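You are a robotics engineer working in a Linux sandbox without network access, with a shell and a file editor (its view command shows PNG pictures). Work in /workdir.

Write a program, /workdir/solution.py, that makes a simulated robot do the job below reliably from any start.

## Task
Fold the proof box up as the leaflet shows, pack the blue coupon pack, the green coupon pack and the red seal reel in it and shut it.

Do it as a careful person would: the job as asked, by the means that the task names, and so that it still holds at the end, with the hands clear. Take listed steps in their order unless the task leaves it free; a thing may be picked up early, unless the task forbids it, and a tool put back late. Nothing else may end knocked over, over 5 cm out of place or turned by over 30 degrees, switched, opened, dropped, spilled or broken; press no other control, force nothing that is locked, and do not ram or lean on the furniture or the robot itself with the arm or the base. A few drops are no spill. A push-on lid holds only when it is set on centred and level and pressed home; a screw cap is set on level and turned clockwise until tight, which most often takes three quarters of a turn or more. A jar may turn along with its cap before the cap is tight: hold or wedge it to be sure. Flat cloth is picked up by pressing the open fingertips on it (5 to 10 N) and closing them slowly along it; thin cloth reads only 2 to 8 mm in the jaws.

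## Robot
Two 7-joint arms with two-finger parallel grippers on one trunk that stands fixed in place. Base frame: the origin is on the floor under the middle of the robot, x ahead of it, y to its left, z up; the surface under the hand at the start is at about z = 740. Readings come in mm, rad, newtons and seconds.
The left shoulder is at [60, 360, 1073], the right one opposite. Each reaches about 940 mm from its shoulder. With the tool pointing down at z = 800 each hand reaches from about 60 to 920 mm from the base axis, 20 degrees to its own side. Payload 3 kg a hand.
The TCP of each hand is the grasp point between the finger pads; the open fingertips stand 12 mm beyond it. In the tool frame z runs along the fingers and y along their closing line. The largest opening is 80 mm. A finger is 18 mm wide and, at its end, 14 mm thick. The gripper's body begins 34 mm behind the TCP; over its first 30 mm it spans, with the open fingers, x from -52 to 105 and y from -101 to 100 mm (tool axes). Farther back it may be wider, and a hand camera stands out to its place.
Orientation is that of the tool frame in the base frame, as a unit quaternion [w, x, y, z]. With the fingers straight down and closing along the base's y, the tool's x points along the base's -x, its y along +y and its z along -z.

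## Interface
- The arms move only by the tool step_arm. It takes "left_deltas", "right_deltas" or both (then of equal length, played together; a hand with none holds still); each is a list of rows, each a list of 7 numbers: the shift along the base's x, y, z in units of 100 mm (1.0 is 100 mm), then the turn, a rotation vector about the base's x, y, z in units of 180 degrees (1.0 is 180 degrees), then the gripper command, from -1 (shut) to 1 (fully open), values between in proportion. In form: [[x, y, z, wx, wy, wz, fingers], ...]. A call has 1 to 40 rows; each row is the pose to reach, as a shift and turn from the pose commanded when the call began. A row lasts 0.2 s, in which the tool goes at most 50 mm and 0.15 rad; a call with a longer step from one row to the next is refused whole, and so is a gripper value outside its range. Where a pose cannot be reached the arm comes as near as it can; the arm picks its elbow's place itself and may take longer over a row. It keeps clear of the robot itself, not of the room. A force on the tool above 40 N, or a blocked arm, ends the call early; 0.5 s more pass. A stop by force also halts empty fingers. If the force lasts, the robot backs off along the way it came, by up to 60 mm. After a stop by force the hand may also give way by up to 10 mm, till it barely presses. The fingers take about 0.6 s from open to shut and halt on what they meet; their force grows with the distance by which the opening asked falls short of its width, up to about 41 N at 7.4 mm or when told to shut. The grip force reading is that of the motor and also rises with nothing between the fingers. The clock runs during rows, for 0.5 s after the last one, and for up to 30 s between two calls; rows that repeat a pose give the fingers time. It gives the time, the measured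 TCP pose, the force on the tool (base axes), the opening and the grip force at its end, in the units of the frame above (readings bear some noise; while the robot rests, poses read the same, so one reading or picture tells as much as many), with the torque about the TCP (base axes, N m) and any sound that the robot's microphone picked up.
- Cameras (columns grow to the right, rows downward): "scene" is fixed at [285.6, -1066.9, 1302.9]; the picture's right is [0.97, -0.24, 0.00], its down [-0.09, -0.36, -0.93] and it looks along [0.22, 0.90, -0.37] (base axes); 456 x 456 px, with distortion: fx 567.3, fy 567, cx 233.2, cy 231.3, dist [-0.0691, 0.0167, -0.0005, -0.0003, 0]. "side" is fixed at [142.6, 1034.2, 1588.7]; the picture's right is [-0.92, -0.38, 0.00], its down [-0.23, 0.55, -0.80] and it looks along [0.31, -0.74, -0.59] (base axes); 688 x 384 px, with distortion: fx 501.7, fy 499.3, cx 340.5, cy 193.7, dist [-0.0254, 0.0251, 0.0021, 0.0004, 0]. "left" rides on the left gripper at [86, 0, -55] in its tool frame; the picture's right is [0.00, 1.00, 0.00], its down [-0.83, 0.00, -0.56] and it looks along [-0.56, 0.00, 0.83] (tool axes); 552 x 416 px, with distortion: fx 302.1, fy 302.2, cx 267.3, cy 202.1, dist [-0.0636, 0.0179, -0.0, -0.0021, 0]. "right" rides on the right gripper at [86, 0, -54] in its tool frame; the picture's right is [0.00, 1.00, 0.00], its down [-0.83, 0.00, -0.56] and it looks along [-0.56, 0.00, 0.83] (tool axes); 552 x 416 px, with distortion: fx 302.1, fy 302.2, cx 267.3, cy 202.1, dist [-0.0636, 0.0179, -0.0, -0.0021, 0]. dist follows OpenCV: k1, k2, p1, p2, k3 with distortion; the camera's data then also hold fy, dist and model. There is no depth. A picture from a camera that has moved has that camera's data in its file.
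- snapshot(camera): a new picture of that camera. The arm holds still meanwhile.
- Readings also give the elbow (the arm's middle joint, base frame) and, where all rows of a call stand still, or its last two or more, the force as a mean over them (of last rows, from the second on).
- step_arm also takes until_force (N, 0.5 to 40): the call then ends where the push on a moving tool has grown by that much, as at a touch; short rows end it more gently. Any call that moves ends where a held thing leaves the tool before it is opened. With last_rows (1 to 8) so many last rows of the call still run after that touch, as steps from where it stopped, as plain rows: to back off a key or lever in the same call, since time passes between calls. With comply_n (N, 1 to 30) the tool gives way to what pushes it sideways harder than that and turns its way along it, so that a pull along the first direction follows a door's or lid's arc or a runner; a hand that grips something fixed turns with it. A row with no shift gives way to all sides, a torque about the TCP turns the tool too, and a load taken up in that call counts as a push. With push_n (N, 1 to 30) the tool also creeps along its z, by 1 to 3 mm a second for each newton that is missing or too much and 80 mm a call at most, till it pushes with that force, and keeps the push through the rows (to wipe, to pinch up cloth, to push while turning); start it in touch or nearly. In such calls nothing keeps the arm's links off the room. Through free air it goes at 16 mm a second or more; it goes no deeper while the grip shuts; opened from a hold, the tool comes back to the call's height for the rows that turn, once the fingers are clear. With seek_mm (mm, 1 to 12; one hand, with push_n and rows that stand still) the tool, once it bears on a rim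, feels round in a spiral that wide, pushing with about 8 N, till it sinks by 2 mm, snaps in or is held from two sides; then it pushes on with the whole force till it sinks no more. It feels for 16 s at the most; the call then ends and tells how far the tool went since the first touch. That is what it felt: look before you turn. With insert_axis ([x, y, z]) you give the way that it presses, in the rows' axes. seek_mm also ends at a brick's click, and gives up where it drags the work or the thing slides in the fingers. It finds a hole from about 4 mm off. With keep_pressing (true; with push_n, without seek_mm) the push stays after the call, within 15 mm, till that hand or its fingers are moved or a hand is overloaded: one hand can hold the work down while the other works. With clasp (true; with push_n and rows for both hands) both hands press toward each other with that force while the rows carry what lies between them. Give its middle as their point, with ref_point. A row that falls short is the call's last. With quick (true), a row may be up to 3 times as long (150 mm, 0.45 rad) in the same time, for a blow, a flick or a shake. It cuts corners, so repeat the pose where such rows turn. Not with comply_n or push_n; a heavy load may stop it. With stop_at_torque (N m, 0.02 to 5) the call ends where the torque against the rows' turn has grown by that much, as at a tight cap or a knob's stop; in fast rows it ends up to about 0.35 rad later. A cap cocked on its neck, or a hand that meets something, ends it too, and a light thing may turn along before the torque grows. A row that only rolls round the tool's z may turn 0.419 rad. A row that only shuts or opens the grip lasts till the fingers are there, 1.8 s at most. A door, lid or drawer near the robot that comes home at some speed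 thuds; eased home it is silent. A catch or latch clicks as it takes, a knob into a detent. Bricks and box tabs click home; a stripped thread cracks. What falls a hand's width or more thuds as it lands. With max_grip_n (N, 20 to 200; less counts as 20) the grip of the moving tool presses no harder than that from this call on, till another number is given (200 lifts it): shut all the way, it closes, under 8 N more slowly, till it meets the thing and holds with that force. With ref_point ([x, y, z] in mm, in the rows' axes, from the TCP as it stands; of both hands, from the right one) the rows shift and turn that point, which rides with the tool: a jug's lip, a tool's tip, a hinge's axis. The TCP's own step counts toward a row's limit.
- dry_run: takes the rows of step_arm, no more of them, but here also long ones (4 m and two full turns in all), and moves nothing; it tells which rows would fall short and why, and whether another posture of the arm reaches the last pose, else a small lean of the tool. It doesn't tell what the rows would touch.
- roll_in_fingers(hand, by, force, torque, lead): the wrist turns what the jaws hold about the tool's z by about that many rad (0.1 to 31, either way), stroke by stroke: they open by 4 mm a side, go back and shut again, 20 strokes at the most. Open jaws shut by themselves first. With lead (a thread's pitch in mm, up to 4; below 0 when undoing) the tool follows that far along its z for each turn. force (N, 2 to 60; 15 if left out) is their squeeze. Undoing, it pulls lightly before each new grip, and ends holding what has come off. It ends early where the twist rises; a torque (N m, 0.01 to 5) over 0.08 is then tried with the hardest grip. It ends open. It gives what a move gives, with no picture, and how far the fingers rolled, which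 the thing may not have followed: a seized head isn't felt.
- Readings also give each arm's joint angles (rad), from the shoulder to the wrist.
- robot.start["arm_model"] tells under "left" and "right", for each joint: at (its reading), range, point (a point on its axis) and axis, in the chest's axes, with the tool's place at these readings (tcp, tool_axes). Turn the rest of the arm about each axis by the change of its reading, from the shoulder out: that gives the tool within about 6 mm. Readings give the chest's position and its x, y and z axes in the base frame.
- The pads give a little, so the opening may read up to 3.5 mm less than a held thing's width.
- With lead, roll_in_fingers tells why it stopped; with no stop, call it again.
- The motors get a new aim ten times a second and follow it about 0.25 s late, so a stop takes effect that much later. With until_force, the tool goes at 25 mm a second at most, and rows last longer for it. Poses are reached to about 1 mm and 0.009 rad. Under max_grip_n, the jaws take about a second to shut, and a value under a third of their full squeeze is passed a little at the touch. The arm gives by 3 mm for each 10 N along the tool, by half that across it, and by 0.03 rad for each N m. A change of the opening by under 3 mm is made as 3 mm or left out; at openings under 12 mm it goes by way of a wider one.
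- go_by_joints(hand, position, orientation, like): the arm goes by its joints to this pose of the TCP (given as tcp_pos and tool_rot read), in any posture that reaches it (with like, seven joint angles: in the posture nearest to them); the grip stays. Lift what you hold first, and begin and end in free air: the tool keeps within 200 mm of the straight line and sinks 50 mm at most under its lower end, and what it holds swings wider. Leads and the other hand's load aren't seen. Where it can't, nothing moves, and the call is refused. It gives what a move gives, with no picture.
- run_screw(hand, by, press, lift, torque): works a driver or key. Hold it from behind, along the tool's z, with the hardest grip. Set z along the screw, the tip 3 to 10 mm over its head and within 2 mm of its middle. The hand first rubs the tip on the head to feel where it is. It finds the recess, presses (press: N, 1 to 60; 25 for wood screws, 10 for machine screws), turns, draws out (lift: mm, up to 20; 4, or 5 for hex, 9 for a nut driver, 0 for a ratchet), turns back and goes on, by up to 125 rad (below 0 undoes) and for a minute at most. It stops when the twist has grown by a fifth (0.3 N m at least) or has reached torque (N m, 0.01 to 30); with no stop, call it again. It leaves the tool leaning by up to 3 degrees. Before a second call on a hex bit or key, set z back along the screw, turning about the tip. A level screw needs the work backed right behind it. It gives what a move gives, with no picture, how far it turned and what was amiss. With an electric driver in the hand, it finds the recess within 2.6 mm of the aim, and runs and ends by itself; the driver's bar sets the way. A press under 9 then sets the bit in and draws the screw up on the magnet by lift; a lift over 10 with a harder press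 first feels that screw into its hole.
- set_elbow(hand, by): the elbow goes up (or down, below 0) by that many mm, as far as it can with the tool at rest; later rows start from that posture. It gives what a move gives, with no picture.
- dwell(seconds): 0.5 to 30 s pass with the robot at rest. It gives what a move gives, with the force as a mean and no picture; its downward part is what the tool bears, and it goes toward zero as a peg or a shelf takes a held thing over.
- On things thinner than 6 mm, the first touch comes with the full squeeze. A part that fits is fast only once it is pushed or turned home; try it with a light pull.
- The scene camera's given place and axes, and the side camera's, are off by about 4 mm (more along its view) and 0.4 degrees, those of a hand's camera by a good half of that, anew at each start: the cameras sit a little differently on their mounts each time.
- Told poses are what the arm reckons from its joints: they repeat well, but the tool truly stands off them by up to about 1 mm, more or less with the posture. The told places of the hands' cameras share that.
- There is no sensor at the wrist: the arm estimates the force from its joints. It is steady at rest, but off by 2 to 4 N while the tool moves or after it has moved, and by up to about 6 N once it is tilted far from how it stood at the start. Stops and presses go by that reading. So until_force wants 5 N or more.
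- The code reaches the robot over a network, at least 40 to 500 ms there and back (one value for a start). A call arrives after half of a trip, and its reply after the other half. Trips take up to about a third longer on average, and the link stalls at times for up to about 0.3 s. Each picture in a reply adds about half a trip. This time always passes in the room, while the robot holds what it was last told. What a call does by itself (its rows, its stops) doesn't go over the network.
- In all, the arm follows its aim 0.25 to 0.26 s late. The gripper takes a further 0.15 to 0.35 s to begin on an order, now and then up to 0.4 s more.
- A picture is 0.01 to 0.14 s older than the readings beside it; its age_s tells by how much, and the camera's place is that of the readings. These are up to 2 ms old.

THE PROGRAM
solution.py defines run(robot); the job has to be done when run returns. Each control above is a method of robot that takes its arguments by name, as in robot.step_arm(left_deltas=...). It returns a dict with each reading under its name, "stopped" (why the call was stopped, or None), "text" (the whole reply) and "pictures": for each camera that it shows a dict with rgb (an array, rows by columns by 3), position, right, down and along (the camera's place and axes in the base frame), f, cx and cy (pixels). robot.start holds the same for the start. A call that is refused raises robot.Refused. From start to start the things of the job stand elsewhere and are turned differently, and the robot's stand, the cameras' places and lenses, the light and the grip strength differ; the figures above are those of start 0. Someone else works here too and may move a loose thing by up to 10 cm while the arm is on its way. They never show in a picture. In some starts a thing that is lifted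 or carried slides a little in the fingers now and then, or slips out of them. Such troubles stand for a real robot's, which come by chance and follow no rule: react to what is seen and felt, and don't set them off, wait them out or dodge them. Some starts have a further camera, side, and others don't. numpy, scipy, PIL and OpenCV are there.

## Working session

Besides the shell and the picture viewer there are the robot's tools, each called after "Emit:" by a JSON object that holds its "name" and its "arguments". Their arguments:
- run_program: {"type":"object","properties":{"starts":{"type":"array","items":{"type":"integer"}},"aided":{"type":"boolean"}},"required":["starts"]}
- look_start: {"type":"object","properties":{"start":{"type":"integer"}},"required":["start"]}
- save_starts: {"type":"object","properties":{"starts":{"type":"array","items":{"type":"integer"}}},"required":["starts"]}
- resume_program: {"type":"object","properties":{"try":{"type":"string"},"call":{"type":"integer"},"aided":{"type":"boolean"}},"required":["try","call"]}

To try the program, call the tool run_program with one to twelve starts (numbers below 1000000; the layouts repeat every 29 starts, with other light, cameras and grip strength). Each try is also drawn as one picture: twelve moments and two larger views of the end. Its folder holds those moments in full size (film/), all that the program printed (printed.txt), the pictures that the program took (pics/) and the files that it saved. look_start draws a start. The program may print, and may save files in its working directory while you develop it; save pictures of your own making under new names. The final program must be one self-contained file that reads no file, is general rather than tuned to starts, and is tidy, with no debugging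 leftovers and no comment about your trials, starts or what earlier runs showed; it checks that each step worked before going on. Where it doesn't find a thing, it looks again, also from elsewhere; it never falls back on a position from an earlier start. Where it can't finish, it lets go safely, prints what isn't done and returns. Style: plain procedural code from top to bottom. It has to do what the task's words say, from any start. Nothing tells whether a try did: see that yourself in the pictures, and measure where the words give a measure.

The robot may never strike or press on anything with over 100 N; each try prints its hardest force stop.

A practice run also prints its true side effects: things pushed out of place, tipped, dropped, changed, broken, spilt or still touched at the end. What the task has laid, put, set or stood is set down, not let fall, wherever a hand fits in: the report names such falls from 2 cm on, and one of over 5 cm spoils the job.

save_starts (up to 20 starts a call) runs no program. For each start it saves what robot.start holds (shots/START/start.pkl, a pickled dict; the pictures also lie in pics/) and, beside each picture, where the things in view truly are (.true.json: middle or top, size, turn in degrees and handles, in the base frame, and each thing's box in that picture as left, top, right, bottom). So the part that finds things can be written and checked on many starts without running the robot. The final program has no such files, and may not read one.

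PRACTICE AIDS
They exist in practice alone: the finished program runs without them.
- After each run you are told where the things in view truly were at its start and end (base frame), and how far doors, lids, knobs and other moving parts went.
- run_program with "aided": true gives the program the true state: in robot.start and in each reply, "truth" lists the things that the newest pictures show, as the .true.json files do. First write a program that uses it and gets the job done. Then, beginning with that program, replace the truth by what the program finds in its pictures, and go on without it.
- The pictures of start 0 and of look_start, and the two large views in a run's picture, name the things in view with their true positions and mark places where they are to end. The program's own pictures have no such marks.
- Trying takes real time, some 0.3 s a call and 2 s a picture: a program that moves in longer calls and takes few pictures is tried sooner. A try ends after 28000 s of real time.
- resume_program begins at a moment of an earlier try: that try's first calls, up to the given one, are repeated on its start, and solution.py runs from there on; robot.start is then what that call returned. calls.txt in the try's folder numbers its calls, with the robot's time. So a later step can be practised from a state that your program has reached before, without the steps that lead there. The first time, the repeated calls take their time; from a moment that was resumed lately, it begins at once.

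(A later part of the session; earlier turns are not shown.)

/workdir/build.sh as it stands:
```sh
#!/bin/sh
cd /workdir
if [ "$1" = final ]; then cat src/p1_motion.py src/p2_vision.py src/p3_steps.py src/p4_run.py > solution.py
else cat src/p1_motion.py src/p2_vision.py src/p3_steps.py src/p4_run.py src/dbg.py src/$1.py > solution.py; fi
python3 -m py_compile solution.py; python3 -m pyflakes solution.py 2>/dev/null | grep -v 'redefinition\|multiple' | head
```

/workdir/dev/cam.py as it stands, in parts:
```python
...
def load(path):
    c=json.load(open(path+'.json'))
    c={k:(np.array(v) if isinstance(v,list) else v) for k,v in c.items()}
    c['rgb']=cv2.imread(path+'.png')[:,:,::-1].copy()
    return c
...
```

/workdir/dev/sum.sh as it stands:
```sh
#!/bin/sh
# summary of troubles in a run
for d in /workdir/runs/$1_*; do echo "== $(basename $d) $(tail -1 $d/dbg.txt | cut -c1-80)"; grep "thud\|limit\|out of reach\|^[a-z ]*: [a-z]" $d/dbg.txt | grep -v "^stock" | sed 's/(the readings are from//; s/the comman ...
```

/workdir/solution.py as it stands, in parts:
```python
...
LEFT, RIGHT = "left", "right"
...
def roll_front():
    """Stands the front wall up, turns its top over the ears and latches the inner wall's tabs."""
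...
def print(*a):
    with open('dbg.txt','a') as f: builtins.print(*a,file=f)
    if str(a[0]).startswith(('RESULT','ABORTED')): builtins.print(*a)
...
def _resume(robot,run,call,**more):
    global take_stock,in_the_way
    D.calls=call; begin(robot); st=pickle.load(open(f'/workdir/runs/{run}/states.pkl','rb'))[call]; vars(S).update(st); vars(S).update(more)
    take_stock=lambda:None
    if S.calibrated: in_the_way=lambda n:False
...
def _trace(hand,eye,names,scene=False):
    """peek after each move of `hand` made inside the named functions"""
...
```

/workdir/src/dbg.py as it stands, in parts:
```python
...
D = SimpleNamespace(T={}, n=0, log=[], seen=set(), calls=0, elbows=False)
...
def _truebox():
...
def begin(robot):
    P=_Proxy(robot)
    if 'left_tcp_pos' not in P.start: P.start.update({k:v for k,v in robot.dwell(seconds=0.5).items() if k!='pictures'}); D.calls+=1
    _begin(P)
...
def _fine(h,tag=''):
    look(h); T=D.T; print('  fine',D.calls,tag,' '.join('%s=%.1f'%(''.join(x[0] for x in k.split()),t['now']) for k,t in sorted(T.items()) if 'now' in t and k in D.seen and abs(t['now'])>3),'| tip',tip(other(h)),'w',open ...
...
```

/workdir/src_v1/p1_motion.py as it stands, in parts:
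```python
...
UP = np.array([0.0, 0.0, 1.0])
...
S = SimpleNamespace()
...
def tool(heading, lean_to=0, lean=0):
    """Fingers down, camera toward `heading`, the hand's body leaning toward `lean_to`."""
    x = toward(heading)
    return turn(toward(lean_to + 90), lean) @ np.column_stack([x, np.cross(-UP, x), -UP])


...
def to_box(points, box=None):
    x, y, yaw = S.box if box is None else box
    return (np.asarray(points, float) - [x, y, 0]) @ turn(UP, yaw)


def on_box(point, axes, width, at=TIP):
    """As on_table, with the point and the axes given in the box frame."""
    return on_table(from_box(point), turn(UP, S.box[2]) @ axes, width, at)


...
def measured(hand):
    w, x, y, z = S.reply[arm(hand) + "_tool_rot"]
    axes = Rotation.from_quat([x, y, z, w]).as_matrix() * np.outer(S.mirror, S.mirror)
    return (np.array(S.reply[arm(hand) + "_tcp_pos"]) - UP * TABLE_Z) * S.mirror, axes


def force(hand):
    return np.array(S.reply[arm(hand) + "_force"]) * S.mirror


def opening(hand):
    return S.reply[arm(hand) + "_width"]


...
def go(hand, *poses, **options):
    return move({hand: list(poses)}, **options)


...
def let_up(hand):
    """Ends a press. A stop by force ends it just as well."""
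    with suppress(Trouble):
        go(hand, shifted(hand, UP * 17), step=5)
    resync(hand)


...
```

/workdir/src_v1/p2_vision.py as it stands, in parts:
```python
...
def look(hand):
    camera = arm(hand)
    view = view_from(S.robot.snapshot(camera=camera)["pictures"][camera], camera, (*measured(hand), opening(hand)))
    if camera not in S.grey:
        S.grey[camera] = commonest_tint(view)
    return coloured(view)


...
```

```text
truly, at the start (base frame, mm): proof box middle [483.0, -173.0, 741.0], turned 23.0 degrees; blue coupon pack middle [548.0, 260.0, 750.0], turned 55.0 degrees; proof box inside top [483.0, -171.0, 743.0], turned 23.0 degrees; green coupon pack middle [411.0, 228.0, 750.0], turned -104.0 degrees; red seal reel middle [375.0, -402.0, 751.0], turned 28.0 degrees; proof box left front ear middle [422.0, -322.0, 741.0], turned to -0.0 degrees (shut 90.0, open 0.0); proof box wall top middle [538.0, -300.0, 741.0], turned to -0.0 degrees (shut 90.0, open 0.0); proof box front wall middle [527.0, -274.0, 741.0], turned to -0.0 degrees (shut 90.0, open 0.0); proof box inner wall middle [549.0, -324.0, 741.0], turned to 0.0 degrees (shut 90.0, open 0.0); proof box left side middle [377.0, -219.0, 741.0], turned to 0.0 degrees (shut 90.0, open 0.0); proof box right front ear middle [634.0, -230.0, 741.0], turned to -0.0 degrees (shut 90.0, open 0.0); proof box right side middle [590.0, -127.0, 741.0], turned to 0.0 degrees (shut 90.0, open 0.0); proof box left back ear middle [334.0, -117.0, 741.0], turned to 0.0 degrees (shut 90.0, open 0.0); proof box back wall middle [440.0, -71.0, 741.0], turned to -0.0 degrees (shut 90.0, open 0.0); proof box right back ear middle [546.0, -26.0, 741.0], turned to 0.0 degrees (shut 90.0, open 0.0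); proof box right lid wing middle [493.0, 71.0, 741.0], turned to 0.0 degrees (shut 90.0, open 0.0)
truly, at the end (base frame, mm): proof box middle [481.0, -119.0, 741.0], turned 0.0 degrees; blue coupon pack middle [497.0, -76.0, 753.0], turned 0.0 degrees; proof box inside top [481.0, -117.0, 743.0], turned 0.0 degrees; green coupon pack middle [509.0, -145.0, 753.0], turned 0.0 degrees; red seal reel middle [427.0, -137.0, 754.0], turned 25.0 degrees; proof box wall top middle [481.0, -202.0, 790.0], turned to 88.7 degrees (shut 90.0, open 0.0); proof box lid middle [481.0, -112.0, 790.0], turned to 92.6 degrees (shut 90.0, open 0.0); proof box lid flap middle [481.0, -194.0, 770.0], turned to 86.9 degrees (shut 90.0, open 0.0); proof box inner wall middle [481.0, -199.0, 766.0], turned to 90.4 degrees (shut 90.0, open 0.0); proof box front wall middle [481.0, -206.0, 766.0], turned to 89.4 degrees (shut 90.0, open 0.0); proof box right front ear middle [544.0, -202.0, 766.0], turned to 89.6 degrees (shut 90.0, open 0.0); proof box right lid wing middle [568.0, -115.0, 771.0], turned to 88.7 degrees (shut 90.0, open 0.0); proof box left front ear middle [418.0, -203.0, 766.0], turned to 89.6 degrees (shut 90.0, open 0.0); proof box right side middle [573.0, -119.0, 766.0], turned to 89.2 degrees (shut 90.0, open 0.0); proof box left lid wing middle [393.0, -115.0, 771.0], turned to 88.3 degrees (shut 90.0, open 0.0); proof box left side middle [389.0, -119.0, 766.0], turned to 89.2 degrees (shut 90.0, open 0.0)
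truly, parts that move: proof box left front ear turns from 90 (shut) to 0 (open) degrees: -0 at the start, -23 to 143.4 on the way, 89.6 at the end; proof box wall top turns from 90 (shut) to 0 (open) degrees: -0 at the start, -0 to 97.4 on the way, 88.7 at the end; proof box front wall turns from 90 (shut) to 0 (open) degrees: -0 at the start, -0 to 91.2 on the way, 89.4 at the end; proof box inner wall turns from 90 (shut) to 0 (open) degrees: 0 at the start, 0 to 109.7 on the way, 90.4 at the end; proof box left side turns from 90 (shut) to 0 (open) degrees: 0 at the start, 0 to 144.3 on the way, 89.2 at the end; proof box right front ear turns from 90 (shut) to 0 (open) degrees: -0 at the start, -27.9 to 143.6 on the way, 89.6 at the end; proof box right side turns from 90 (shut) to 0 (open) degrees: 0 at the start, 0 to 146.6 on the way, 89.2 at the end; proof box left back ear turns from 90 (shut) to 0 (open) degrees: 0 at the start, -22.9 to 161.2 on the way, 89.4 at the end
RESULT None

start 137: the program ran to its end; ended at 724 s after 372 calls; force stops 0; side effects: none; picture: runs/125_start137/film.png
truly, at the start (base frame, mm): proof box middle [426.0, -175.0, 741.0], turned -9.0 degrees; blue coupon pack middle [400.0, 258.0, 750.0], turned -104.0 degrees; proof box inside top [427.0, -173.0, 743.0], turned -9.0 degrees; green coupon pack middle [611.0, 285.0, 750.0], turned 125.0 degrees; red seal reel middle [553.0, -418.0, 751.0], turned -169.0 degrees; proof box wall top middle [406.0, -311.0, 741.0], turned to -0.0 degrees (shut 90.0, open 0.0); proof box front wall middle [410.0, -284.0, 741.0], turned to -0.0 degrees (shut 90.0, open 0.0); proof box inner wall middle [402.0, -338.0, 741.0], turned to 0.0 degrees (shut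 90.0, open 0.0); proof box lid flap middle [474.0, 139.0, 741.0], turned to 0.0 degrees (shut 90.0, open 0.0); proof box right front ear middle [524.0, -303.0, 741.0], turned to -0.0 degrees (shut 90.0, open 0.0); proof box left front ear middle [295.0, -269.0, 741.0], turned to -0.0 degrees (shut 90.0, open 0.0); proof box lid middle [459.0, 39.0, 741.0], turned to 0.0 degrees (shut 90.0, open 0.0); proof box right side middle [541.0, -192.0, 741.0], turned to 0.0 degrees (shut 90.0, open 0.0); proof box right lid wing middle [564.0, 27.0, 741.0], turned to 0.0 degrees (shut 90.0, open 0.0); proof box left side middle [312.0, -157.0, 741.0], turned to 0.0 degrees (shut 90.0, open 0.0); proof box left lid wing middle [355.0, 58.0, 741.0], turned to 0.0 degrees (shut 90.0, open 0.0)
truly, at the end (base frame, mm): proof box middle [501.0, -144.0, 742.0], turned 3.0 degrees; blue coupon pack middle [400.0, 326.0, 750.0], turned -104.0 degrees; proof box inside top [501.0, -142.0, 743.0], turned 3.0 degrees; green coupon pack middle [606.0, 330.0, 750.0], turned 124.0 degrees; red seal reel middle [553.0, -418.0, 751.0], turned -169.0 degrees; proof box right side middle [593.0, -139.0, 766.0], turned to 87.0 degrees (shut 90.0, open 0.0); proof box inner wall middle [507.0, -271.0, 780.0], turned to 47.9 degrees (shut 90.0, open 0.0); proof box right front ear middle [569.0, -228.0, 767.0], turned to 81.7 degrees (shut 90.0, open 0.0); proof box left front ear middle [440.0, -234.0, 768.0], turned to 82.4 degrees (shut 90.0, open 0.0); proof box left side middle [407.0, -148.0, 766.0], turned to 84.9 degrees (shut 90.0, open 0.0); proof box right back ear middle [563.0, -59.0, 767.0], turned to 94.0 degrees (shut 90.0, open 0.0); proof box lid middle [491.0, 72.0, 741.0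], turned to 0.2 degrees (shut 90.0, open 0.0); proof box left back ear middle [430.0, -66.0, 768.0], turned to 94.7 degrees (shut 90.0, open 0.0); proof box lid flap middle [486.0, 173.0, 742.0], turned to 0.1 degrees (shut 90.0, open 0.0); proof box front wall middle [506.0, -254.0, 747.0], turned to 12.7 degrees (shut 90.0, open 0.0); proof box right lid wing middle [596.0, 80.0, 742.0], turned to 0.1 degrees (shut 90.0, open 0.0)
truly, parts that move: proof box wall top turns from 90 (shut) to 0 (open) degrees: -0 at the start, -0 to 96.7 on the way, 52.2 at the end; proof box front wall turns from 90 (shut) to 0 (open) degrees: -0 at the start, -0.1 to 91.5 on the way, 12.7 at the end; proof box inner wall turns from 90 (shut) to 0 (open) degrees: 0 at the start, 0 to 89.1 on the way, 47.9 at the end; proof box lid flap turns from 90 (shut) to 0 (open) degrees: 0 at the start, 0 to 3.9 on the way, 0.1 at the end; proof box right front ear turns from 90 (shut) to 0 (open) degrees: -0 at the start, -27.9 to 146.1 on the way, 81.7 at the end; proof box left front ear turns from 90 (shut) to 0 (open) degrees: -0 at the start, -19.4 to 144.3 on the way, 82.4 at the end; proof box lid turns from 90 (shut) to 0 (open) degrees: 0 at the start, -3.1 to 0.3 on the way, 0.2 at the end; proof box right side turns from 90 (shut) to 0 (open) degrees: 0 at the start, 0 to 146.5 on the way, 87 at the end
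RESULT the front wall is not latched; the box is not folded, packed or shut

start 138: the program ran to its end; ended at 933 s after 462 calls; force stops 0; side effects: none; picture: runs/125_start138/film.png
truly, at the start (base frame, mm): proof box middle [510.0, -61.0, 741.0], turned 1.0 degrees; blue coupon pack middle [430.0, 335.0, 750.0], turned 130.0 degrees; proof box inside top [510.0, -59.0, 743.0], turned 1.0 degrees; green coupon pack middle [722.0, 280.0, 750.0], turned 160.0 degrees; red seal reel middle [462.0, -420.0, 751.0], turned 150.0 degrees; leaflet middle [796.0, -174.0, 873.0], turned -97.0 degrees; proof box lid flap middle [506.0, 256.0, 741.0], turned to 0.0 degrees (shut 90.0, open 0.0); proof box lid middle [507.0, 155.0, 741.0], turned to 0.0 degrees (shut 90.0, open 0.0); proof box right front ear middle [627.0, -172.0, 741.0], turned to -0.0 degrees (shut 90.0, open 0.0); proof box inner wall middle [512.0, -226.0, 741.0], turned to 0.0 degrees (shut 90.0, open 0.0); proof box right lid wing middle [613.0, 160.0, 741.0], turned to 0.0 degrees (shut 90.0, open 0.0); proof box wall top middle [512.0, -199.0, 741.0], turned to -0.0 degrees (shut 90.0, open 0.0); proof box left lid wing middle [402.0, 157.0, 741.0], turned to 0.0 degrees (shut 90.0, open 0.0); proof box front wall middle [511.0, -172.0, 741.0], turned to -0.0 degrees (shut 90.0, open 0.0); proof box back wall middle [509.0, 50.0, 741.0], turned to -0.0 degrees (shut 90.0, open 0.0); proof box right side middle [626.0, -60.0, 741.0], turned to 0.0 degrees (shut 90.0, open 0.0)
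truly, at the end (base frame, mm): proof box middle [498.0, -114.0, 741.0], turned 1.0 degrees; blue coupon pack middle [515.0, -71.0, 753.0], turned -178.0 degrees; proof box inside top [498.0, -112.0, 743.0], turned 1.0 degrees; green coupon pack middle [529.0, -140.0, 753.0], turned -179.0 degrees; red seal reel middle [444.0, -133.0, 754.0], turned 153.0 degrees; proof box wall top middle [499.0, -198.0, 789.0], turned to 92.3 degrees (shut 90.0, open 0.0); proof box lid middle [498.0, -107.0, 789.0], turned to 92.8 degrees (shut 90.0, open 0.0); proof box lid flap middle [499.0, -189.0, 769.0], turned to 86.8 degrees (shut 90.0, open 0.0); proof box inner wall middle [499.0, -194.0, 766.0], turned to 86.8 degrees (shut 90.0, open 0.0); proof box front wall middle [499.0, -201.0, 766.0], turned to 89.4 degrees (shut 90.0, open 0.0); proof box right front ear middle [562.0, -196.0, 766.0], turned to 89.6 degrees (shut 90.0, open 0.0); proof box right lid wing middle [585.0, -109.0, 771.0], turned to 89.3 degrees (shut 90.0, open 0.0); proof box left front ear middle [437.0, -198.0, 766.0], turned to 89.6 degrees (shut 90.0, open 0.0); proof box right side middle [590.0, -113.0, 766.0], turned to 89.5 degrees (shut 90.0, open 0.0); proof box left lid wing middle [410.0, -111.0, 771.0], turned to 88.5 degrees (shut 90.0, open 0.0); proof box left side middle [406.0, -116.0, 766.0], turned to 89.5 degrees (shut 90.0, open 0.0)
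truly, parts that move: proof box lid flap turns from 90 (shut) to 0 (open) degrees: 0 at the start, 0 to 119 on the way, 86.8 at the end; proof box lid turns from 90 (shut) to 0 (open) degrees: 0 at the start, -0.1 to 92.8 on the way, 92.8 at the end; proof box right front ear turns from 90 (shut) to 0 (open) degrees: -0 at the start, -23.6 to 145.1 on the way, 89.6 at the end; proof box inner wall turns from 90 (shut) to 0 (open) degrees: 0 at the start, 0 to 106.1 on the way, 86.8 at the end; proof box right lid wing turns from 90 (shut) to 0 (open) degrees: 0 at the start, 0 to 152.4 on the way, 89.3 at the end; proof box wall top turns from 90 (shut) to 0 (open) degrees: -0 at the start, -0 to 97.5 on the way, 92.3 at the end; proof box left lid wing turns from 90 (shut) to 0 (open) degrees: 0 at the start, 0 to 151.1 on the way, 88.5 at the end; proof box front wall turns from 90 (shut) to 0 (open) degrees: -0 at the start, -0 to 91.4 on the way, 89.4 at the end
RESULT None

start 139: the program ran to its end; ended at 750 s after 460 calls; force stops 1, the hardest at 40 N; side effects: none; picture: runs/125_start139/film.png
truly, at the start (base frame, mm): proof box middle [379.0, -131.0, 741.0], turned -10.0 degrees; blue coupon pack middle [337.0, 336.0, 750.0], turned -132.0 degrees; proof box inside top [380.0, -129.0, 743.0], turned -10.0 degrees; green coupon pack middle [329.0, 477.0, 750.0], turned -114.0 degrees; red seal reel middle [490.0, -344.0, 751.0], turned -74.0 degrees; leaflet middle [682.0, 134.0, 873.0], turned -83.0 degrees; proof box lid flap middle [433.0, 182.0, 741.0], turned to 0.0 degrees (shut 90.0, open 0.0); proof box right side middle [493.0, -150.0, 741.0], turned to 0.0 degrees (shut 90.0, open 0.0); proof box right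 lid wing middle [521.0, 68.0, 741.0], turned to 0.0 degrees (shut 90.0, open 0.0); proof box lid middle [416.0, 83.0, 741.0], turned to 0.0 degrees (shut 90.0, open 0.0); proof box right front ear middle [474.0, -261.0, 741.0], turned to -0.0 degrees (shut 90.0, open 0.0); proof box right back ear middle [512.0, -41.0, 741.0], turned to 0.0 degrees (shut 90.0, open 0.0); proof box left lid wing middle [313.0, 104.0, 741.0], turned to 0.0 degrees (shut 90.0, open 0.0); proof box front wall middle [361.0, -240.0, 741.0], turned to -0.0 degrees (shut 90.0, open 0.0); proof box back wall middle [398.0, -21.0, 741.0], turned to -0.0 degrees (shut 90.0, open 0.0); proof box wall top middle [356.0, -267.0, 741.0], turned to -0.0 degrees (shut 90.0, open 0.0)
truly, at the end (base frame, mm): proof box middle [405.0, -115.0, 741.0], turned -1.0 degrees; blue coupon pack middle [421.0, -72.0, 753.0], turned -180.0 degrees; proof box inside top [405.0, -113.0, 743.0], turned -1.0 degrees; green coupon pack middle [432.0, -143.0, 753.0], turned -1.0 degrees; red seal reel middle [352.0, -133.0, 754.0], turned -72.0 degrees; proof box wall top middle [403.0, -198.0, 790.0], turned to 87.8 degrees (shut 90.0, open 0.0); proof box lid middle [405.0, -107.0, 790.0], turned to 92.6 degrees (shut 90.0, open 0.0); proof box lid flap middle [403.0, -190.0, 770.0], turned to 87.0 degrees (shut 90.0, open 0.0); proof box inner wall middle [403.0, -194.0, 766.0], turned to 91.3 degrees (shut 90.0, open 0.0); proof box front wall middle [403.0, -201.0, 766.0], turned to 89.4 degrees (shut 90.0, open 0.0); proof box right front ear middle [465.0, -200.0, 766.0], turned to 89.6 degrees (shut 90.0, open 0.0); proof box right lid wing middle [492.0, -113.0, 771.0], turned to 88.8 degrees (shut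 90.0, open 0.0); proof box right side middle [497.0, -117.0, 766.0], turned to 89.2 degrees (shut 90.0, open 0.0); proof box left front ear middle [340.0, -196.0, 766.0], turned to 89.6 degrees (shut 90.0, open 0.0); proof box left lid wing middle [318.0, -108.0, 771.0], turned to 88.6 degrees (shut 90.0, open 0.0); proof box left side middle [313.0, -112.0, 766.0], turned to 89.2 degrees (shut 90.0, open 0.0)
truly, parts that move: proof box lid flap turns from 90 (shut) to 0 (open) degrees: 0 at the start, 0 to 120.4 on the way, 87 at the end; proof box right side turns from 90 (shut) to 0 (open) degrees: 0 at the start, 0 to 146 on the way, 89.2 at the end; proof box right lid wing turns from 90 (shut) to 0 (open) degrees: 0 at the start, 0 to 151.9 on the way, 88.8 at the end; proof box lid turns from 90 (shut) to 0 (open) degrees: 0 at the start, -0.2 to 92.6 on the way, 92.6 at the end; proof box right front ear turns from 90 (shut) to 0 (open) degrees: -0 at the start, -27.5 to 142.8 on the way, 89.6 at the end; proof box right back ear turns from 90 (shut) to 0 (open) degrees: 0 at the start, -27.4 to 164.6 on the way, 89.4 at the end; proof box left lid wing turns from 90 (shut) to 0 (open) degrees: 0 at the start, 0 to 151.6 on the way, 88.6 at the end; proof box front wall turns from 90 (shut) to 0 (open) degrees: -0 at the start, -0 to 91.2 on the way, 89.4 at the end
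RESULT None
```

```bash
cd /workdir; dev/sum.sh 125; for d in runs/125_*; do echo -n "$d: "; grep -h back_wall_seen $d/dbg.txt | awk '{printf "%s/%s ", $5,$6}'; echo; done; for s in 130 137; do echo == $s; sed -n '/fold_ears/,$p' runs/125_start$s/dbg.txt | cut -c1-250; done
```

```text
== 125_start128 RESULT None
== 125_start129 RESULT None
== 125_start130 RESULT the front wall is not latched; the box is not folded, packed or shut
  #78 [125] fold_lengthwise/fold/let_up stopped in row 3 (right hand):  limit at 40 N  ('r', [545.0, -117.0, 758.0], [0.7, 0.4, -2.1])
  #192 [346] do_the_job/persist/roll_front stopped in row 12 (left hand):  limit at 40 N  ('r', [507.0, -189.0, 777.0], [-0.3, 1.8, -1.7])
roll front: stopped in row 12 (left hand):  limit at 40 N  after the stop); 
   repeated:       2 roll_front
== 125_start131 RESULT None
park red seal reel: the red seal reel has moved
  #122 [174] fold_lengthwise/fold/let_up stopped in row 2 (right hand):  limit at 40 N  ('r', [603.0, -113.0, 758.0], [-1.3, 0.1, 2.7])
  #476 [776] persist/shut/tuck_flap stopped in row 2 (left hand):  limit at 40 N   ('r', [571.0, -205.0, 809.0], [-0.3, -0.6, 2.0])
shut: stopped in row 2 (left hand):  limit at 40 N  after the stop); 
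== 125_start132 RESULT None
== 125_start133 RESULT None
== 125_start134 RESULT None
== 125_start135 RESULT None
  #93 [140] fold_lengthwise/fold/let_up stopped in row 3 (right hand):  limit at 40 N  ('r', [546.0, -109.0, 757.0], [-0.7, -0.6, -1.5])
== 125_start136 RESULT None
pack green coupon pack: the green coupon pack has moved
pack green coupon pack: stopped in row 4 (left hand): the held thing left the tool; 
== 125_start137 RESULT the front wall is not latched; the box is not folded, packed or shut
   repeated:       3 roll_front
== 125_start138 RESULT None
pack blue coupon pack: the blue coupon pack is not where it was
== 125_start139 RESULT None
  #31 [41] do_the_job/persist/slide_box stopped in row 12 (right hand):  limit at 40 N (the readings are fro ('l', [410.0, 126.0, 756.0], [3.2, -1.0, 
slide box: stopped in row 12 (right hand):  limit at 40 N  after the stop); 
runs/125_start128: 65/16.0 90/14.6 53/15.8 82/21.3 
runs/125_start129: 60/15.4 90/14.0 51/16.1 82/21.8 
runs/125_start130: 
runs/125_start131: 58/19.6 90/18.7 53/16.5 82/21.8 
runs/125_start132: 55/18.9 90/17.9 53/16.5 82/22.2 
runs/125_start133: 60/16.4 90/15.0 53/16.1 82/21.4 
runs/125_start134: 62/15.1 90/13.7 53/15.9 82/22.1 
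runs/125_start135: 58/17.2 90/16.1 53/15.9 82/21.5 
runs/125_start136: 58/15.3 90/14.0 51/15.9 82/21.5 
runs/125_start137: 
runs/125_start138: 65/15.8 90/14.4 51/16.6 82/22.1 
runs/125_start139: 55/14.2 82/12.8 53/16.1 82/21.5 
== 130
#153 fold_ears: [ 508.3 -117.6   -1.7] err [-0.9 -0.4 -0.4] | ns=86 fs=88 | TRUE lbe=95 lfe=83 rbe=95 rfe=82
#181 raise_front: [ 508.  -117.5   -1.9] err [-0.5 -0.3 -0.2] | fw=18 ns=86 fs=87 | TRUE fw=15 wt=6
  #192 [346] do_the_job/persist/roll_front stopped in row 12 (left hand): the force on the tool passed its limit at 40 N (the readings are from ('r', [507.0, -189.0, 777.0], [-0.3, 1.8, -1.7])
roll front: stopped in row 12 (left hand): the force on the tool passed its limit at 40 N (the readings are from after the stop); the commanded pose is now the measured one
  TROUBLE 192 [('roll_front', 1130), ('go', 176), ('move', 171)]
#201 persist: [ 509.1 -110.2   -1.7] err [-0.5 -0.6 -0.2] | fw=75 wt=5 iw=6 ns=86 fs=89 | TRUE fw=49 iw=21 rfe=85 wt=55
  #256 go_by_joints right 
#258 roll_front: [ 509.  -114.2   -1.4] err [-1.2 -0.5 -0.2] | fw=18 wt=0 iw=63 ns=86 fs=88 | TRUE fw=12 rfe=82 wt=46
#314 roll_front: [ 512.3 -118.4   -1.1] err [-1.1 -0.6 -0.3] | fw=18 wt=-2 iw=67 ns=86 fs=88 | TRUE wt=48
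RESULT the front wall is not latched; the box is not folded, packed or shut
== 137
#166 fold_ears: [ 500.2 -115.2   -1.5] err [-0.7  1.4  0.1] | ns=86 fs=88 | TRUE lbe=96 lfe=83 rbe=95 rfe=82
#193 raise_front: [ 501.  -115.1   -1.8] err [-0.6  1.5 -0.1] | fw=16 ns=86 fs=87 | TRUE fw=14 wt=9
  #204 [393] do_the_job/persist/roll_front stopped in row 15 (right hand): the held thing left the tool; the commanded pose is now the measured ('r', [499.0, -192.0, 768.0], [-2.2, 3.9, 1.3])
#249 roll_front: [ 500.3 -118.5   -1.7] err [-0.6  1.3  0.1] | fw=50 wt=100 iw=-5 ns=86 fs=88 | TRUE fw=50 iw=49 rfe=85 wt=55
  #304 go_by_joints right 
#306 roll_front: [ 501.3 -144.7   -0.5] err [-1.1  1.3 -0.1] | fw=15 wt=23 iw=76 ns=87 fs=88 | TRUE fw=13 iw=47 rfe=82 wt=51
#316 slide_box: [ 501.  -113.8   -0.2] err [-0.5  1.4 -0.1] | fw=33 wt=21 iw=57 ns=86 fs=88 | TRUE 
#372 roll_front: [ 499.8 -142.2    2.6] err [-1.   1.4 -0.1] | fw=9 wt=24 iw=81 ns=86 fs=87 | TRUE 
RESULT the front wall is not latched; the box is not folded, packed or shut
```

```bash
cd /workdir && cat > src/t3.py <<'E'
def run(robot):
    _resume(robot,'125_start137',193)
    _trace(RIGHT,LEFT,['roll_front','latch'],scene=True)
    global latch
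    n=[0]; inner=latch
    def latch():
        n[0]+=1
        if n[0]<2: inner()
    try: roll_front()
    except Trouble as t: print(t)
E
./build.sh t3; sed -n '194,212p' runs/125_start137/calls.txt; grep -n "def roll_front" solution.py; for d in runs/11[07]_* runs/125_*; do echo -n "$d: "; grep -h "roll_front" $d/dbg.txt | grep -v '^#' | awk '{printf "%s %s | ", $1, substr($0,index($0,"stopped"),60)}'; grep -h "^#.*raise_front" $d/dbg.txt | tail -1 | awk '{printf "%s ",$1}';  grep -h "^#.*roll_front" $d/dbg.txt | awk '{printf "%s ",$1}'; echo; done | sed 's/stopped in row//g; s/(right hand): the force on the tool changed by/F/g' | cut -c1-220
```

```text
194 370.6 s step_arm
195 372.3 s step_arm
196 373.5 s step_arm
197 375.6 s step_arm
198 377.1 s step_arm
199 378.9 s step_arm
200 380.2 s step_arm
201 383.2 s step_arm
202 385.9 s step_arm
203 388.1 s step_arm
204 392.6 s step_arm
205 394.3 s step_arm
206 397.0 s step_arm
207 399.4 s step_arm
208 400.6 s step_arm
209 402.1 s step_arm
210 403.6 s step_arm
211 406.4 s step_arm
212 407.8 s step_arm
1100:def roll_front():
runs/110_start38: #214  11 (right hand): the force on the tool change | #196 #223 
runs/110_start61: #197  1 (right hand): the held thing left the tool; | #205  11 (right hand): the force on the tool change | #183 #213 
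runs/110_start65: #221  9 (right hand): the force on the tool changed | #197 #229 
runs/110_start68: #215  15 (left hand): the held thing left the tool; | #222  10 (left hand): the force on the tool changed | #204 #230 
runs/110_start69: #197  11 (right hand): the force on the tool change | #179 #205 
runs/110_start71: #206  15 (right hand): the held thing left the tool | #221  8 (right hand): the force on the tool changed | #195 #228 
runs/110_start73: #232  12 (right hand): the force on the tool change | #214 #240 
runs/110_start74: #216  10 (right hand): the force on the tool change | #196 #225 
runs/110_start76: #202  11 (right hand): the force on the tool change | #184 #210 
runs/110_start78: #213  9 (right hand): the force on the tool changed | #195 #221 
runs/110_start83: #179  1 (right hand): the held thing left the tool; | #186  11 (right hand): the force on the tool change | #165 #195 
runs/110_start85: #209  11 (right hand): the force on the tool change | #191 #217 
runs/117_start116: #207  15 (right hand): the held thing left the tool | #214  12 (right hand): the force on the tool change | #196 #222 
runs/117_start117: #204  9 (right hand): the force on the tool changed | #180 #213 
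runs/117_start118: #189  15 (right hand): the held thing left the tool | #196  10 (right hand): the force on the tool change | #178 #204 
runs/117_start119: #203  8 (right hand): the force on the tool changed | #183 #209 
runs/117_start120: #193  15 (right hand): the held thing left the tool | #200  10 (right hand): the force on the tool change | #182 #208 
runs/117_start121: #214  10 (right hand): the force on the tool change | #196 #222 
runs/117_start122: #239  11 (right hand): the force on the tool change | #221 #247 
runs/117_start123: #199  9 (right hand): the force on the tool changed | #181 #207 
runs/117_start124: #195  1 (right hand): the held thing left the tool; | #196  6 (right hand): the held thing left the tool; | #201   #201 [362] roll_front/latch/grip  heard: click, click ('r' | #181 #212 
runs/117_start125: #206  15 (right hand): the held thing left the tool | #213  9 (right hand): the force on the tool changed | #195 #221 
runs/117_start126: #223  11 (left hand): the force on the tool changed | #205 #231 
runs/117_start127: #200   #200 [341] persist/roll_front/latch  heard: click, click ( | #180 #206 
runs/125_start128: #176  4 (right hand): the held thing left the tool; | #182  12 (right hand): the force on the tool change | #164 #190 
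runs/125_start129: #215  10 (right hand): the force on the tool change | #195 #224 
runs/125_start130: #192  12 (left hand): the force on the tool passed  | TROUBLE   TROUBLE 192 [('roll_front', 1130), ('go', 176), ('move', 1 | #181 #258 #314 
runs/125_start131: #243  11 (right hand): the force on the tool change | #225 #251 
runs/125_start132: #209  8 (right hand): the held thing left the tool; | #213  9 (right hand): the force on the tool changed | #195 #221 
runs/125_start133: #203  1 (right hand): the held thing left the tool; | #217  10 (right hand): the force on the tool change | #191 #225 
runs/125_start134: #195  15 (right hand): the held thing left the tool | #204   #204 [358] persist/roll_front/latch  heard: click, click ( | #184 #210 
runs/125_start135: #215  10 (right hand): the force on the tool change | #197 #223 
runs/125_start136: #217  1 (right hand): the held thing left the tool; | #225  10 (right hand): the force on the tool change | #205 #234 
runs/125_start137: #204  15 (right hand): the held thing left the tool | #193 #249 #306 #372 
runs/125_start138: #174  15 (right hand): the held thing left the tool | #181  10 (right hand): the force on the tool change | #163 #189 
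runs/125_start139: #207  15 (right hand): the held thing left the tool | #214  9 (right hand): the force on the tool changed | #196 #223 
```

Emit:
{"name": "resume_program", "arguments": {"try": "runs/125_start137", "call": 193, "aided": true}}

```text
start 137: the program ran to its end; ended at 438 s after 58 calls; force stops 0; side effects: none; picture: runs/126_start137/film.png
truly, at the start (base frame, mm): proof box middle [426.0, -175.0, 741.0], turned -9.0 degrees; blue coupon pack middle [400.0, 258.0, 750.0], turned -104.0 degrees; proof box inside top [427.0, -173.0, 743.0], turned -9.0 degrees; green coupon pack middle [611.0, 285.0, 750.0], turned 125.0 degrees; red seal reel middle [553.0, -418.0, 751.0], turned -169.0 degrees; proof box wall top middle [406.0, -311.0, 741.0], turned to -0.0 degrees (shut 90.0, open 0.0); proof box front wall middle [410.0, -284.0, 741.0], turned to -0.0 degrees (shut 90.0, open 0.0); proof box inner wall middle [402.0, -338.0, 741.0], turned to 0.0 degrees (shut 90.0, open 0.0); proof box lid flap middle [474.0, 139.0, 741.0], turned to 0.0 degrees (shut 90.0, open 0.0); proof box right front ear middle [524.0, -303.0, 741.0], turned to -0.0 degrees (shut 90.0, open 0.0); proof box left front ear middle [295.0, -269.0, 741.0], turned to -0.0 degrees (shut 90.0, open 0.0); proof box lid middle [459.0, 39.0, 741.0], turned to 0.0 degrees (shut 90.0, open 0.0); proof box right side middle [541.0, -192.0, 741.0], turned to 0.0 degrees (shut 90.0, open 0.0); proof box right lid wing middle [564.0, 27.0, 741.0], turned to 0.0 degrees (shut 90.0, open 0.0); proof box left side middle [312.0, -157.0, 741.0], turned to 0.0 degrees (shut 90.0, open 0.0); proof box left lid wing middle [355.0, 58.0, 741.0], turned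 to 0.0 degrees (shut 90.0, open 0.0)
truly, at the end (base frame, mm): proof box middle [501.0, -114.0, 741.0], turned -1.0 degrees; blue coupon pack middle [400.0, 326.0, 750.0], turned -104.0 degrees; proof box inside top [501.0, -113.0, 743.0], turned -1.0 degrees; green coupon pack middle [606.0, 330.0, 750.0], turned 124.0 degrees; red seal reel middle [553.0, -418.0, 751.0], turned -169.0 degrees; proof box wall top middle [500.0, -198.0, 790.0], turned to 88.3 degrees (shut 90.0, open 0.0); proof box inner wall middle [500.0, -194.0, 766.0], turned to 90.8 degrees (shut 90.0, open 0.0); proof box front wall middle [500.0, -201.0, 766.0], turned to 89.4 degrees (shut 90.0, open 0.0); proof box right front ear middle [562.0, -199.0, 766.0], turned to 89.6 degrees (shut 90.0, open 0.0); proof box left front ear middle [437.0, -197.0, 766.0], turned to 89.6 degrees (shut 90.0, open 0.0); proof box right side middle [593.0, -116.0, 766.0], turned to 89.2 degrees (shut 90.0, open 0.0); proof box lid middle [505.0, 102.0, 741.0], turned to 0.0 degrees (shut 90.0, open 0.0); proof box left side middle [410.0, -113.0, 766.0], turned to 89.1 degrees (shut 90.0, open 0.0); proof box right back ear middle [568.0, -35.0, 766.0], turned to 94.4 degrees (shut 90.0, open 0.0); proof box right lid wing middle [611.0, 103.0, 742.0], turned to 0.1 degrees (shut 90.0, open 0.0); proof box lid flap middle [507.0, 203.0, 742.0], turned to 0.2 degrees (shut 90.0, open 0.0)
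truly, parts that move: proof box wall top turns from 90 (shut) to 0 (open) degrees: -0 at the start, -0 to 97.4 on the way, 88.3 at the end; proof box front wall turns from 90 (shut) to 0 (open) degrees: -0 at the start, -0 to 91.5 on the way, 89.4 at the end; proof box inner wall turns from 90 (shut) to 0 (open) degrees: 0 at the start, 0 to 109 on the way, 90.8 at the end; proof box lid flap turns from 90 (shut) to 0 (open) degrees: 0 at the start, 0 to 0.2 on the way, 0.2 at the end; proof box right front ear turns from 90 (shut) to 0 (open) degrees: -0 at the start, -27.9 to 146.1 on the way, 89.6 at the end; proof box left front ear turns from 90 (shut) to 0 (open) degrees: -0 at the start, -19.4 to 144.3 on the way, 89.6 at the end; proof box lid turns from 90 (shut) to 0 (open) degrees: 0 at the start, -0.2 to 0.3 on the way, 0 at the end; proof box right side turns from 90 (shut) to 0 (open) degrees: 0 at the start, 0 to 146.5 on the way, 89.2 at the end
```

```bash
cd /workdir && cut -c1-220 runs/126_start137/dbg.txt
```

```text
  fine 200 L1114  fw=13.6 lbe=95.6 rbe=94.9 rfe=82.5 wt=8.6 | tip [   0.8 -220.3   25.7] w 0.0 18.6 [-2.2  1.8 -0.4] clicks 0
  fine 203 L1115  fw=13.6 lbe=95.6 lfe=83.2 rbe=94.9 rfe=82.5 wt=8.6 | tip [  -0.1 -214.5   10.2] w 0.0 18.3 [-1.9  2.7  0.1] clicks 0
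  fine 206 L1120  fw=77.8 iw=8.1 lbe=95.6 lfe=87.5 rbe=94.9 rfe=87.7 wt=20.4 | tip [   0.7 -102.2   88.2] w 0.0 18.5 [ 0.3 -0.3  2.4] clicks 0
  fine 209 L1122  fw=91.5 iw=24.9 lfe=101.2 ls=83.7 rfe=103.1 rs=84.0 wt=59.5 | tip [  0.8 -53.6  57.3] w 0.0 18.4 [-0.9 -4.3  5.3] clicks 0
  fine 212 L1123  fw=81.5 iw=23.9 lfe=88.4 ls=84.9 rfe=88.4 rs=84.9 wt=70.2 | tip [  0.3 -77.2  57.1] w 56.2 0.3 [-2.6  3.2  2.2] clicks 0
  fine 215 L1130  fw=88.9 iw=55.5 lfe=90.0 ls=90.1 rfe=90.0 rs=90.1 wt=97.4 | tip [  1.2 -76.2  14.6] w 27.8 2.8 [-0.9 -0.4  6.3] clicks 0
  fine 219 L1136  fw=88.8 iw=52.4 lfe=89.5 ls=90.0 rfe=89.5 rs=90.0 wt=96.7 | tip [  0.7 -73.4   8.8] w 33.4 1.8 [-2.1  2.1  1.8] clicks 0
  fine 222 L1137  fw=89.4 iw=85.4 lfe=89.9 ls=88.7 rfe=89.6 rs=89.4 wt=80.4 | tip [  0.7 -82.4   9.6] w 19.6 21.1 [-2.6  0.2  1.5] clicks 0
  fine 225 L1154  fw=88.7 iw=88.5 lfe=89.5 ls=88.5 rfe=89.5 rs=89.2 wt=79.1 | tip [  0.6 -82.6   9.4] w 18.6 9.4 [-1.5  1.1  0.7] clicks 0
  fine 228 L1155  fw=89.9 iw=109.0 lfe=89.6 ls=88.4 rfe=89.6 rs=89.0 wt=71.2 | tip [  0.7 -83.1   9.4] w 9.1 22.0 [-1.1  2.4  2.7] clicks 0
  fine 231 L1156  fw=89.9 iw=108.8 lfe=89.6 ls=88.4 rfe=89.6 rs=89.0 wt=71.4 | tip [  0.7 -83.1   9.4] w 9.1 21.8 [-0.6  2.8  1.6] clicks 0
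  #233 [417] latch/latch/traced stopped in row 9 (right hand): the force on the tool changed by as much as was asked; the commanded  heard: click, click ('r', [499.0, -198.0, 760.0], [-1.8, 2.2, 0.1])
  fine 234 L1157 STOP fw=89.6 iw=100.3 lfe=89.6 ls=88.8 rfe=89.6 rs=89.0 wt=80.1 | tip [  0.8 -82.9   8. ] w 9.2 22.7 [-1.8  2.2  0.1] clicks 2
  fine 237 L1158  fw=89.5 iw=99.1 lfe=89.6 ls=88.8 rfe=89.6 rs=89.0 wt=79.9 | tip [  0.9 -83.    8. ] w 13.2 0.0 [-1.5  2.5 -0.4] clicks 2
  fine 240 L1159 STOP fw=89.4 iw=90.8 lfe=89.6 ls=89.1 rfe=89.6 rs=89.2 wt=88.3 | tip [  1.8 -82.1   5.1] w 13.2 0.0 [-2.8  2.3  4.8] clicks 2
  fine 243 L1142  fw=89.4 iw=90.8 lfe=89.6 ls=89.1 rfe=89.6 rs=89.2 wt=88.3 | tip [  0.8 -82.8   5. ] w 80.0 0.0 [-0.7  2.   2.6] clicks 2
  fine 246 L1143  fw=89.4 iw=90.8 lbe=95.1 lfe=89.6 rbe=94.4 rfe=89.6 wt=88.3 | tip [  1.3 -82.9  74.6] w 80.0 0.0 [-1.8  2.6  0.3] clicks 2
#251 roll_front: [ 500.6 -113.2   -1. ] err [-0.8  1.2  0. ] |  | TRUE fw=89 iw=91 lfe=90 ls=89 rbe=94 rfe=90 rs=89 wt=88
```

```bash
cd /workdir && cat > src/t3.py <<'E'
def run(robot):
    D.calls=204; begin(robot); st=pickle.load(open(f'/workdir/runs/125_start137/states.pkl','rb'))[193]; st.pop('aim'); vars(S).update(st)
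    S.aim={h:(*measured(h),opening(h)) for h in (LEFT,RIGHT)}
    _fine(LEFT,'now'); look(RIGHT); S.robot.snapshot(camera='scene'); _fine(RIGHT,'r'); print(_truebox(),S.box)
    for n,t in D.T.items():
        if 'now' in t and n in D.seen: print(n,t['now'],to_box((np.array(t['pivot'])-UP*740)*S.mirror),to_box((np.array(t['centre'])-UP*740)*S.mirror))
    print(D.T['proof box'])
E
./build.sh t3; sed -n '203,249p' runs/125_start137/calls.txt | tr '\n' ' '
```

```text
203 388.1 s step_arm 204 392.6 s step_arm 205 394.3 s step_arm 206 397.0 s step_arm 207 399.4 s step_arm 208 400.6 s step_arm 209 402.1 s step_arm 210 403.6 s step_arm 211 406.4 s step_arm 212 407.8 s step_arm 213 410.1 s step_arm 214 411.4 s step_arm 215 412.8 s step_arm 216 414.2 s step_arm 217 417.2 s step_arm 218 418.6 s step_arm 219 421.0 s step_arm 220 422.2 s step_arm 221 423.7 s step_arm 222 425.1 s step_arm 223 428.0 s step_arm 224 429.5 s step_arm 225 431.7 s step_arm 226 433.0 s step_arm 227 434.4 s step_arm 228 435.9 s step_arm 229 438.8 s step_arm 230 440.2 s step_arm 231 442.4 s step_arm 232 443.6 s step_arm 233 445.1 s step_arm 234 446.5 s step_arm 235 449.5 s step_arm 236 450.9 s step_arm 237 453.3 s step_arm 238 454.6 s step_arm 239 456.0 s step_arm 240 457.5 s step_arm 241 460.2 s step_arm 242 462.3 s step_arm 243 464.6 s step_arm 244 466.8 s step_arm 245 468.8 s step_arm 246 471.0 s step_arm 247 474.7 s step_arm 248 475.0 s snapshot 249 475.5 s snapshot 
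```

Emit:
{"name": "resume_program", "arguments": {"try": "runs/125_start137", "call": 208, "aided": true}}

```text
start 137: the program ran to its end; ended at 403 s after 4 calls; force stops 0; side effects: proof box is still touched; proof box front is still touched; proof box inner is still touched; proof box lid is still touched; proof box roll is still touched; picture: runs/127_start137/film.png
truly, at the start (base frame, mm): proof box middle [426.0, -175.0, 741.0], turned -9.0 degrees; blue coupon pack middle [400.0, 258.0, 750.0], turned -104.0 degrees; proof box inside top [427.0, -173.0, 743.0], turned -9.0 degrees; green coupon pack middle [611.0, 285.0, 750.0], turned 125.0 degrees; red seal reel middle [553.0, -418.0, 751.0], turned -169.0 degrees; proof box wall top middle [406.0, -311.0, 741.0], turned to -0.0 degrees (shut 90.0, open 0.0); proof box front wall middle [410.0, -284.0, 741.0], turned to -0.0 degrees (shut 90.0, open 0.0); proof box inner wall middle [402.0, -338.0, 741.0], turned to 0.0 degrees (shut 90.0, open 0.0); proof box lid flap middle [474.0, 139.0, 741.0], turned to 0.0 degrees (shut 90.0, open 0.0); proof box right front ear middle [524.0, -303.0, 741.0], turned to -0.0 degrees (shut 90.0, open 0.0); proof box left front ear middle [295.0, -269.0, 741.0], turned to -0.0 degrees (shut 90.0, open 0.0); proof box lid middle [459.0, 39.0, 741.0], turned to 0.0 degrees (shut 90.0, open 0.0); proof box right side middle [541.0, -192.0, 741.0], turned to 0.0 degrees (shut 90.0, open 0.0); proof box right lid wing middle [564.0, 27.0, 741.0], turned to 0.0 degrees (shut 90.0, open 0.0); proof box left side middle [312.0, -157.0, 741.0], turned to 0.0 degrees (shut 90.0, open 0.0); proof box left lid wing middle [355.0, 58.0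, 741.0], turned to 0.0 degrees (shut 90.0, open 0.0)
truly, at the end (base frame, mm): proof box middle [501.0, -127.0, 749.0], turned -2.0 degrees; blue coupon pack middle [400.0, 326.0, 750.0], turned -104.0 degrees; proof box inside top [501.0, -125.0, 751.0], turned -2.0 degrees; green coupon pack middle [606.0, 330.0, 750.0], turned 124.0 degrees; red seal reel middle [553.0, -418.0, 751.0], turned -169.0 degrees; proof box inner wall middle [499.0, -197.0, 777.0], turned to 67.4 degrees (shut 90.0, open 0.0); proof box lid middle [508.0, 89.0, 749.0], turned to -2.8 degrees (shut 90.0, open 0.0); proof box front wall middle [498.0, -217.0, 767.0], turned to 86.0 degrees (shut 90.0, open 0.0); proof box wall top middle [499.0, -217.0, 792.0], turned to 74.3 degrees (shut 90.0, open 0.0); proof box left front ear middle [436.0, -210.0, 767.0], turned to 89.4 degrees (shut 90.0, open 0.0); proof box right front ear middle [561.0, -214.0, 767.0], turned to 89.4 degrees (shut 90.0, open 0.0); proof box back wall middle [505.0, -16.0, 755.0], turned to -5.2 degrees (shut 90.0, open 0.0); proof box left lid wing middle [402.0, 95.0, 749.0], turned to 0.2 degrees (shut 90.0, open 0.0); proof box right lid wing middle [613.0, 89.0, 748.0], turned to 0.1 degrees (shut 90.0, open 0.0); proof box lid flap middle [511.0, 190.0, 743.0], turned to 1.3 degrees (shut 90.0, open 0.0); proof box left side middle [410.0, -126.0, 773.0], turned to 89.6 degrees (shut 90.0, open 0.0)
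truly, parts that move: proof box wall top turns from 90 (shut) to 0 (open) degrees: -0 at the start, -0 to 96.7 on the way, 74.3 at the end; proof box front wall turns from 90 (shut) to 0 (open) degrees: -0 at the start, -0 to 91.5 on the way, 86 at the end; proof box inner wall turns from 90 (shut) to 0 (open) degrees: 0 at the start, 0 to 67.4 on the way, 67.4 at the end; proof box lid flap turns from 90 (shut) to 0 (open) degrees: 0 at the start, 0 to 1.3 on the way, 1.3 at the end; proof box right front ear turns from 90 (shut) to 0 (open) degrees: -0 at the start, -0 to 103.2 on the way, 89.4 at the end; proof box left front ear turns from 90 (shut) to 0 (open) degrees: -0 at the start, -0 to 100.7 on the way, 89.4 at the end; proof box lid turns from 90 (shut) to 0 (open) degrees: 0 at the start, -2.8 to 0.1 on the way, -2.8 at the end; proof box right side turns from 90 (shut) to 0 (open) degrees: 0 at the start, 0 to 90 on the way, 89.7 at the end
```

```bash
cd /workdir && cut -c1-220 runs/127_start137/dbg.txt; python3 dev/m.py 3 1.0 127:0..3
```

```text
  fine 205 now bw=-5.2 fw=86.0 iw=67.2 lfe=89.4 ls=89.6 rfe=89.4 wt=74.5 | tip [  0.7 -84.1   7.9] w 37.7 21.4 [-0.8  2.2 -1.2] clicks 0
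  fine 208 r bw=-5.2 fw=86.0 iw=67.4 lfe=89.4 ls=89.6 rfe=89.4 wt=74.4 | tip [  0.2 191.6  14.1] w 80.0 0.1 [-0.4 -2.9 -1.1] clicks 0
[ 501.3 -127.1   -1.7] [ 501.  -115.1   -1.8]
inner wall 67.4 [  1.  -98.9  53. ] [  0.5 -81.9  37. ]
lid -2.8 [  0.3 122.2  14. ] [  0.8 204.3   9. ]
front wall 86.0 [  1.  -97.9   3. ] [   1.1 -101.9   27. ]
wall top 74.4 [   0.2 -104.9   50. ] [   1.1 -101.9   52. ]
left front ear 89.4 [-91.1 -96.7  28. ] [-62.1 -96.8  27. ]
right front ear 89.4 [ 92.  -96.1  28. ] [ 63. -97.  27.]
back wall -5.2 [ 0.7 74.2 15. ] [ 1.  99.2 15. ]
left lid wing 0.2 [-86.3 204.6   9. ] [-105.4  207.     9. ]
right lid wing 0.1 [ 87.8 203.9   9. ] [105.7 207.5   8. ]
lid flap 1.3 [  0.3 285.3   3. ] [  0.7 305.3   3. ]
left side 89.6 [-90.7 -11.6   9. ] [-90.6 -13.6  33. ]
{'name': 'proof box', 'centre': [501.0, -127.0, 749.0], 'size': [183.0, 173.0, 3.0], 'yaw': -2.0, 'tilt': 4, 'foot_top_z': [741.0, 757.0]}
(456, 1656, 3) 3
```

View /workdir/dev/a.png

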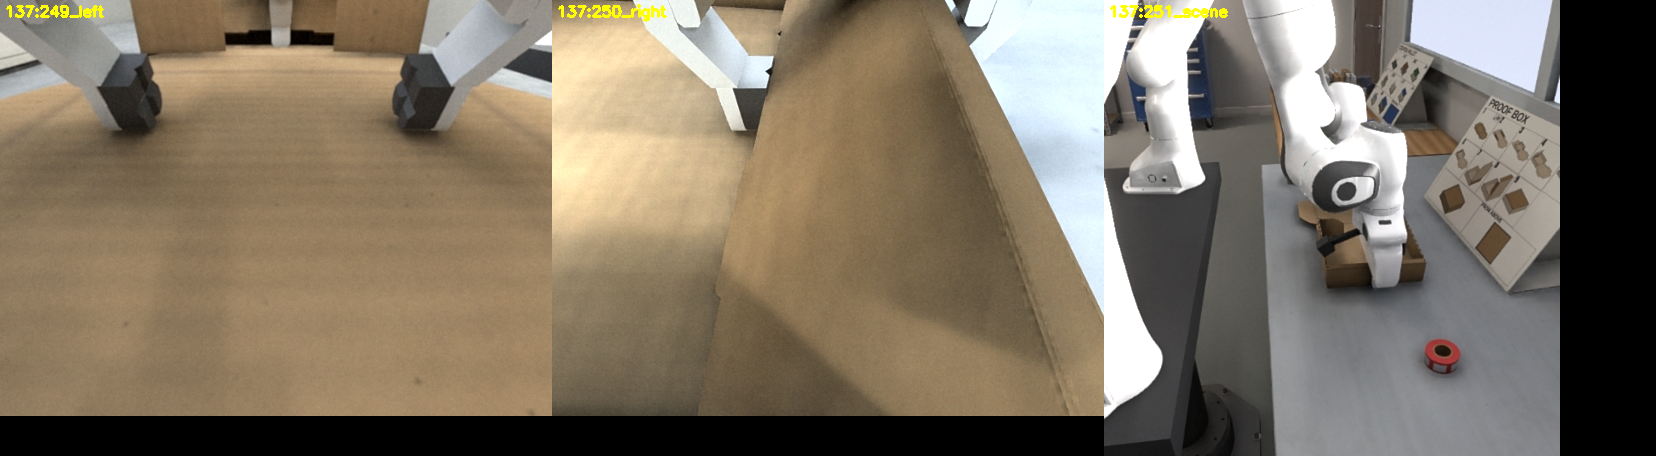

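```bash
cd /workdir && cat > src/t3.py <<'E'
def run(robot):
    D.calls=204; begin(robot); st=pickle.load(open(f'/workdir/runs/125_start137/states.pkl','rb'))[193]; st.pop('aim'); vars(S).update(st)
    S.aim={h:(*measured(h),opening(h)) for h in (LEFT,RIGHT)}
    def rep(tag):
        _fine(LEFT,tag); S.robot.snapshot(camera='scene'); print('   ',_truebox(),D.T['proof box'].get('tilt'),force(LEFT),[(n,to_box((np.array(t['pivot'])-UP*740)*S.mirror)[1:],to_box((np.array(t['centre'])-UP*740)*S.mirror)[1:]) for n,t in D.T.items() if n in('inner wall','front wall')])
    def pose(y, height, width, lean=0):
        return on_box((0, y, height), tool(180, 270, lean), width, (0, width / 2, 12))
    rep('now')
    let_up(LEFT); rep('letup')
    go(RIGHT, pose(-57, 12, 33), pose(-57, 8.5, 33), pose(-57, 8.5, 33), step=2); rep('down')
    for width in (28,23,18,14):
        go(RIGHT, *[pose(width - 89, 8.5, width)]*2); rep(width)
E
./build.sh t3
```

```text
(no output)
```

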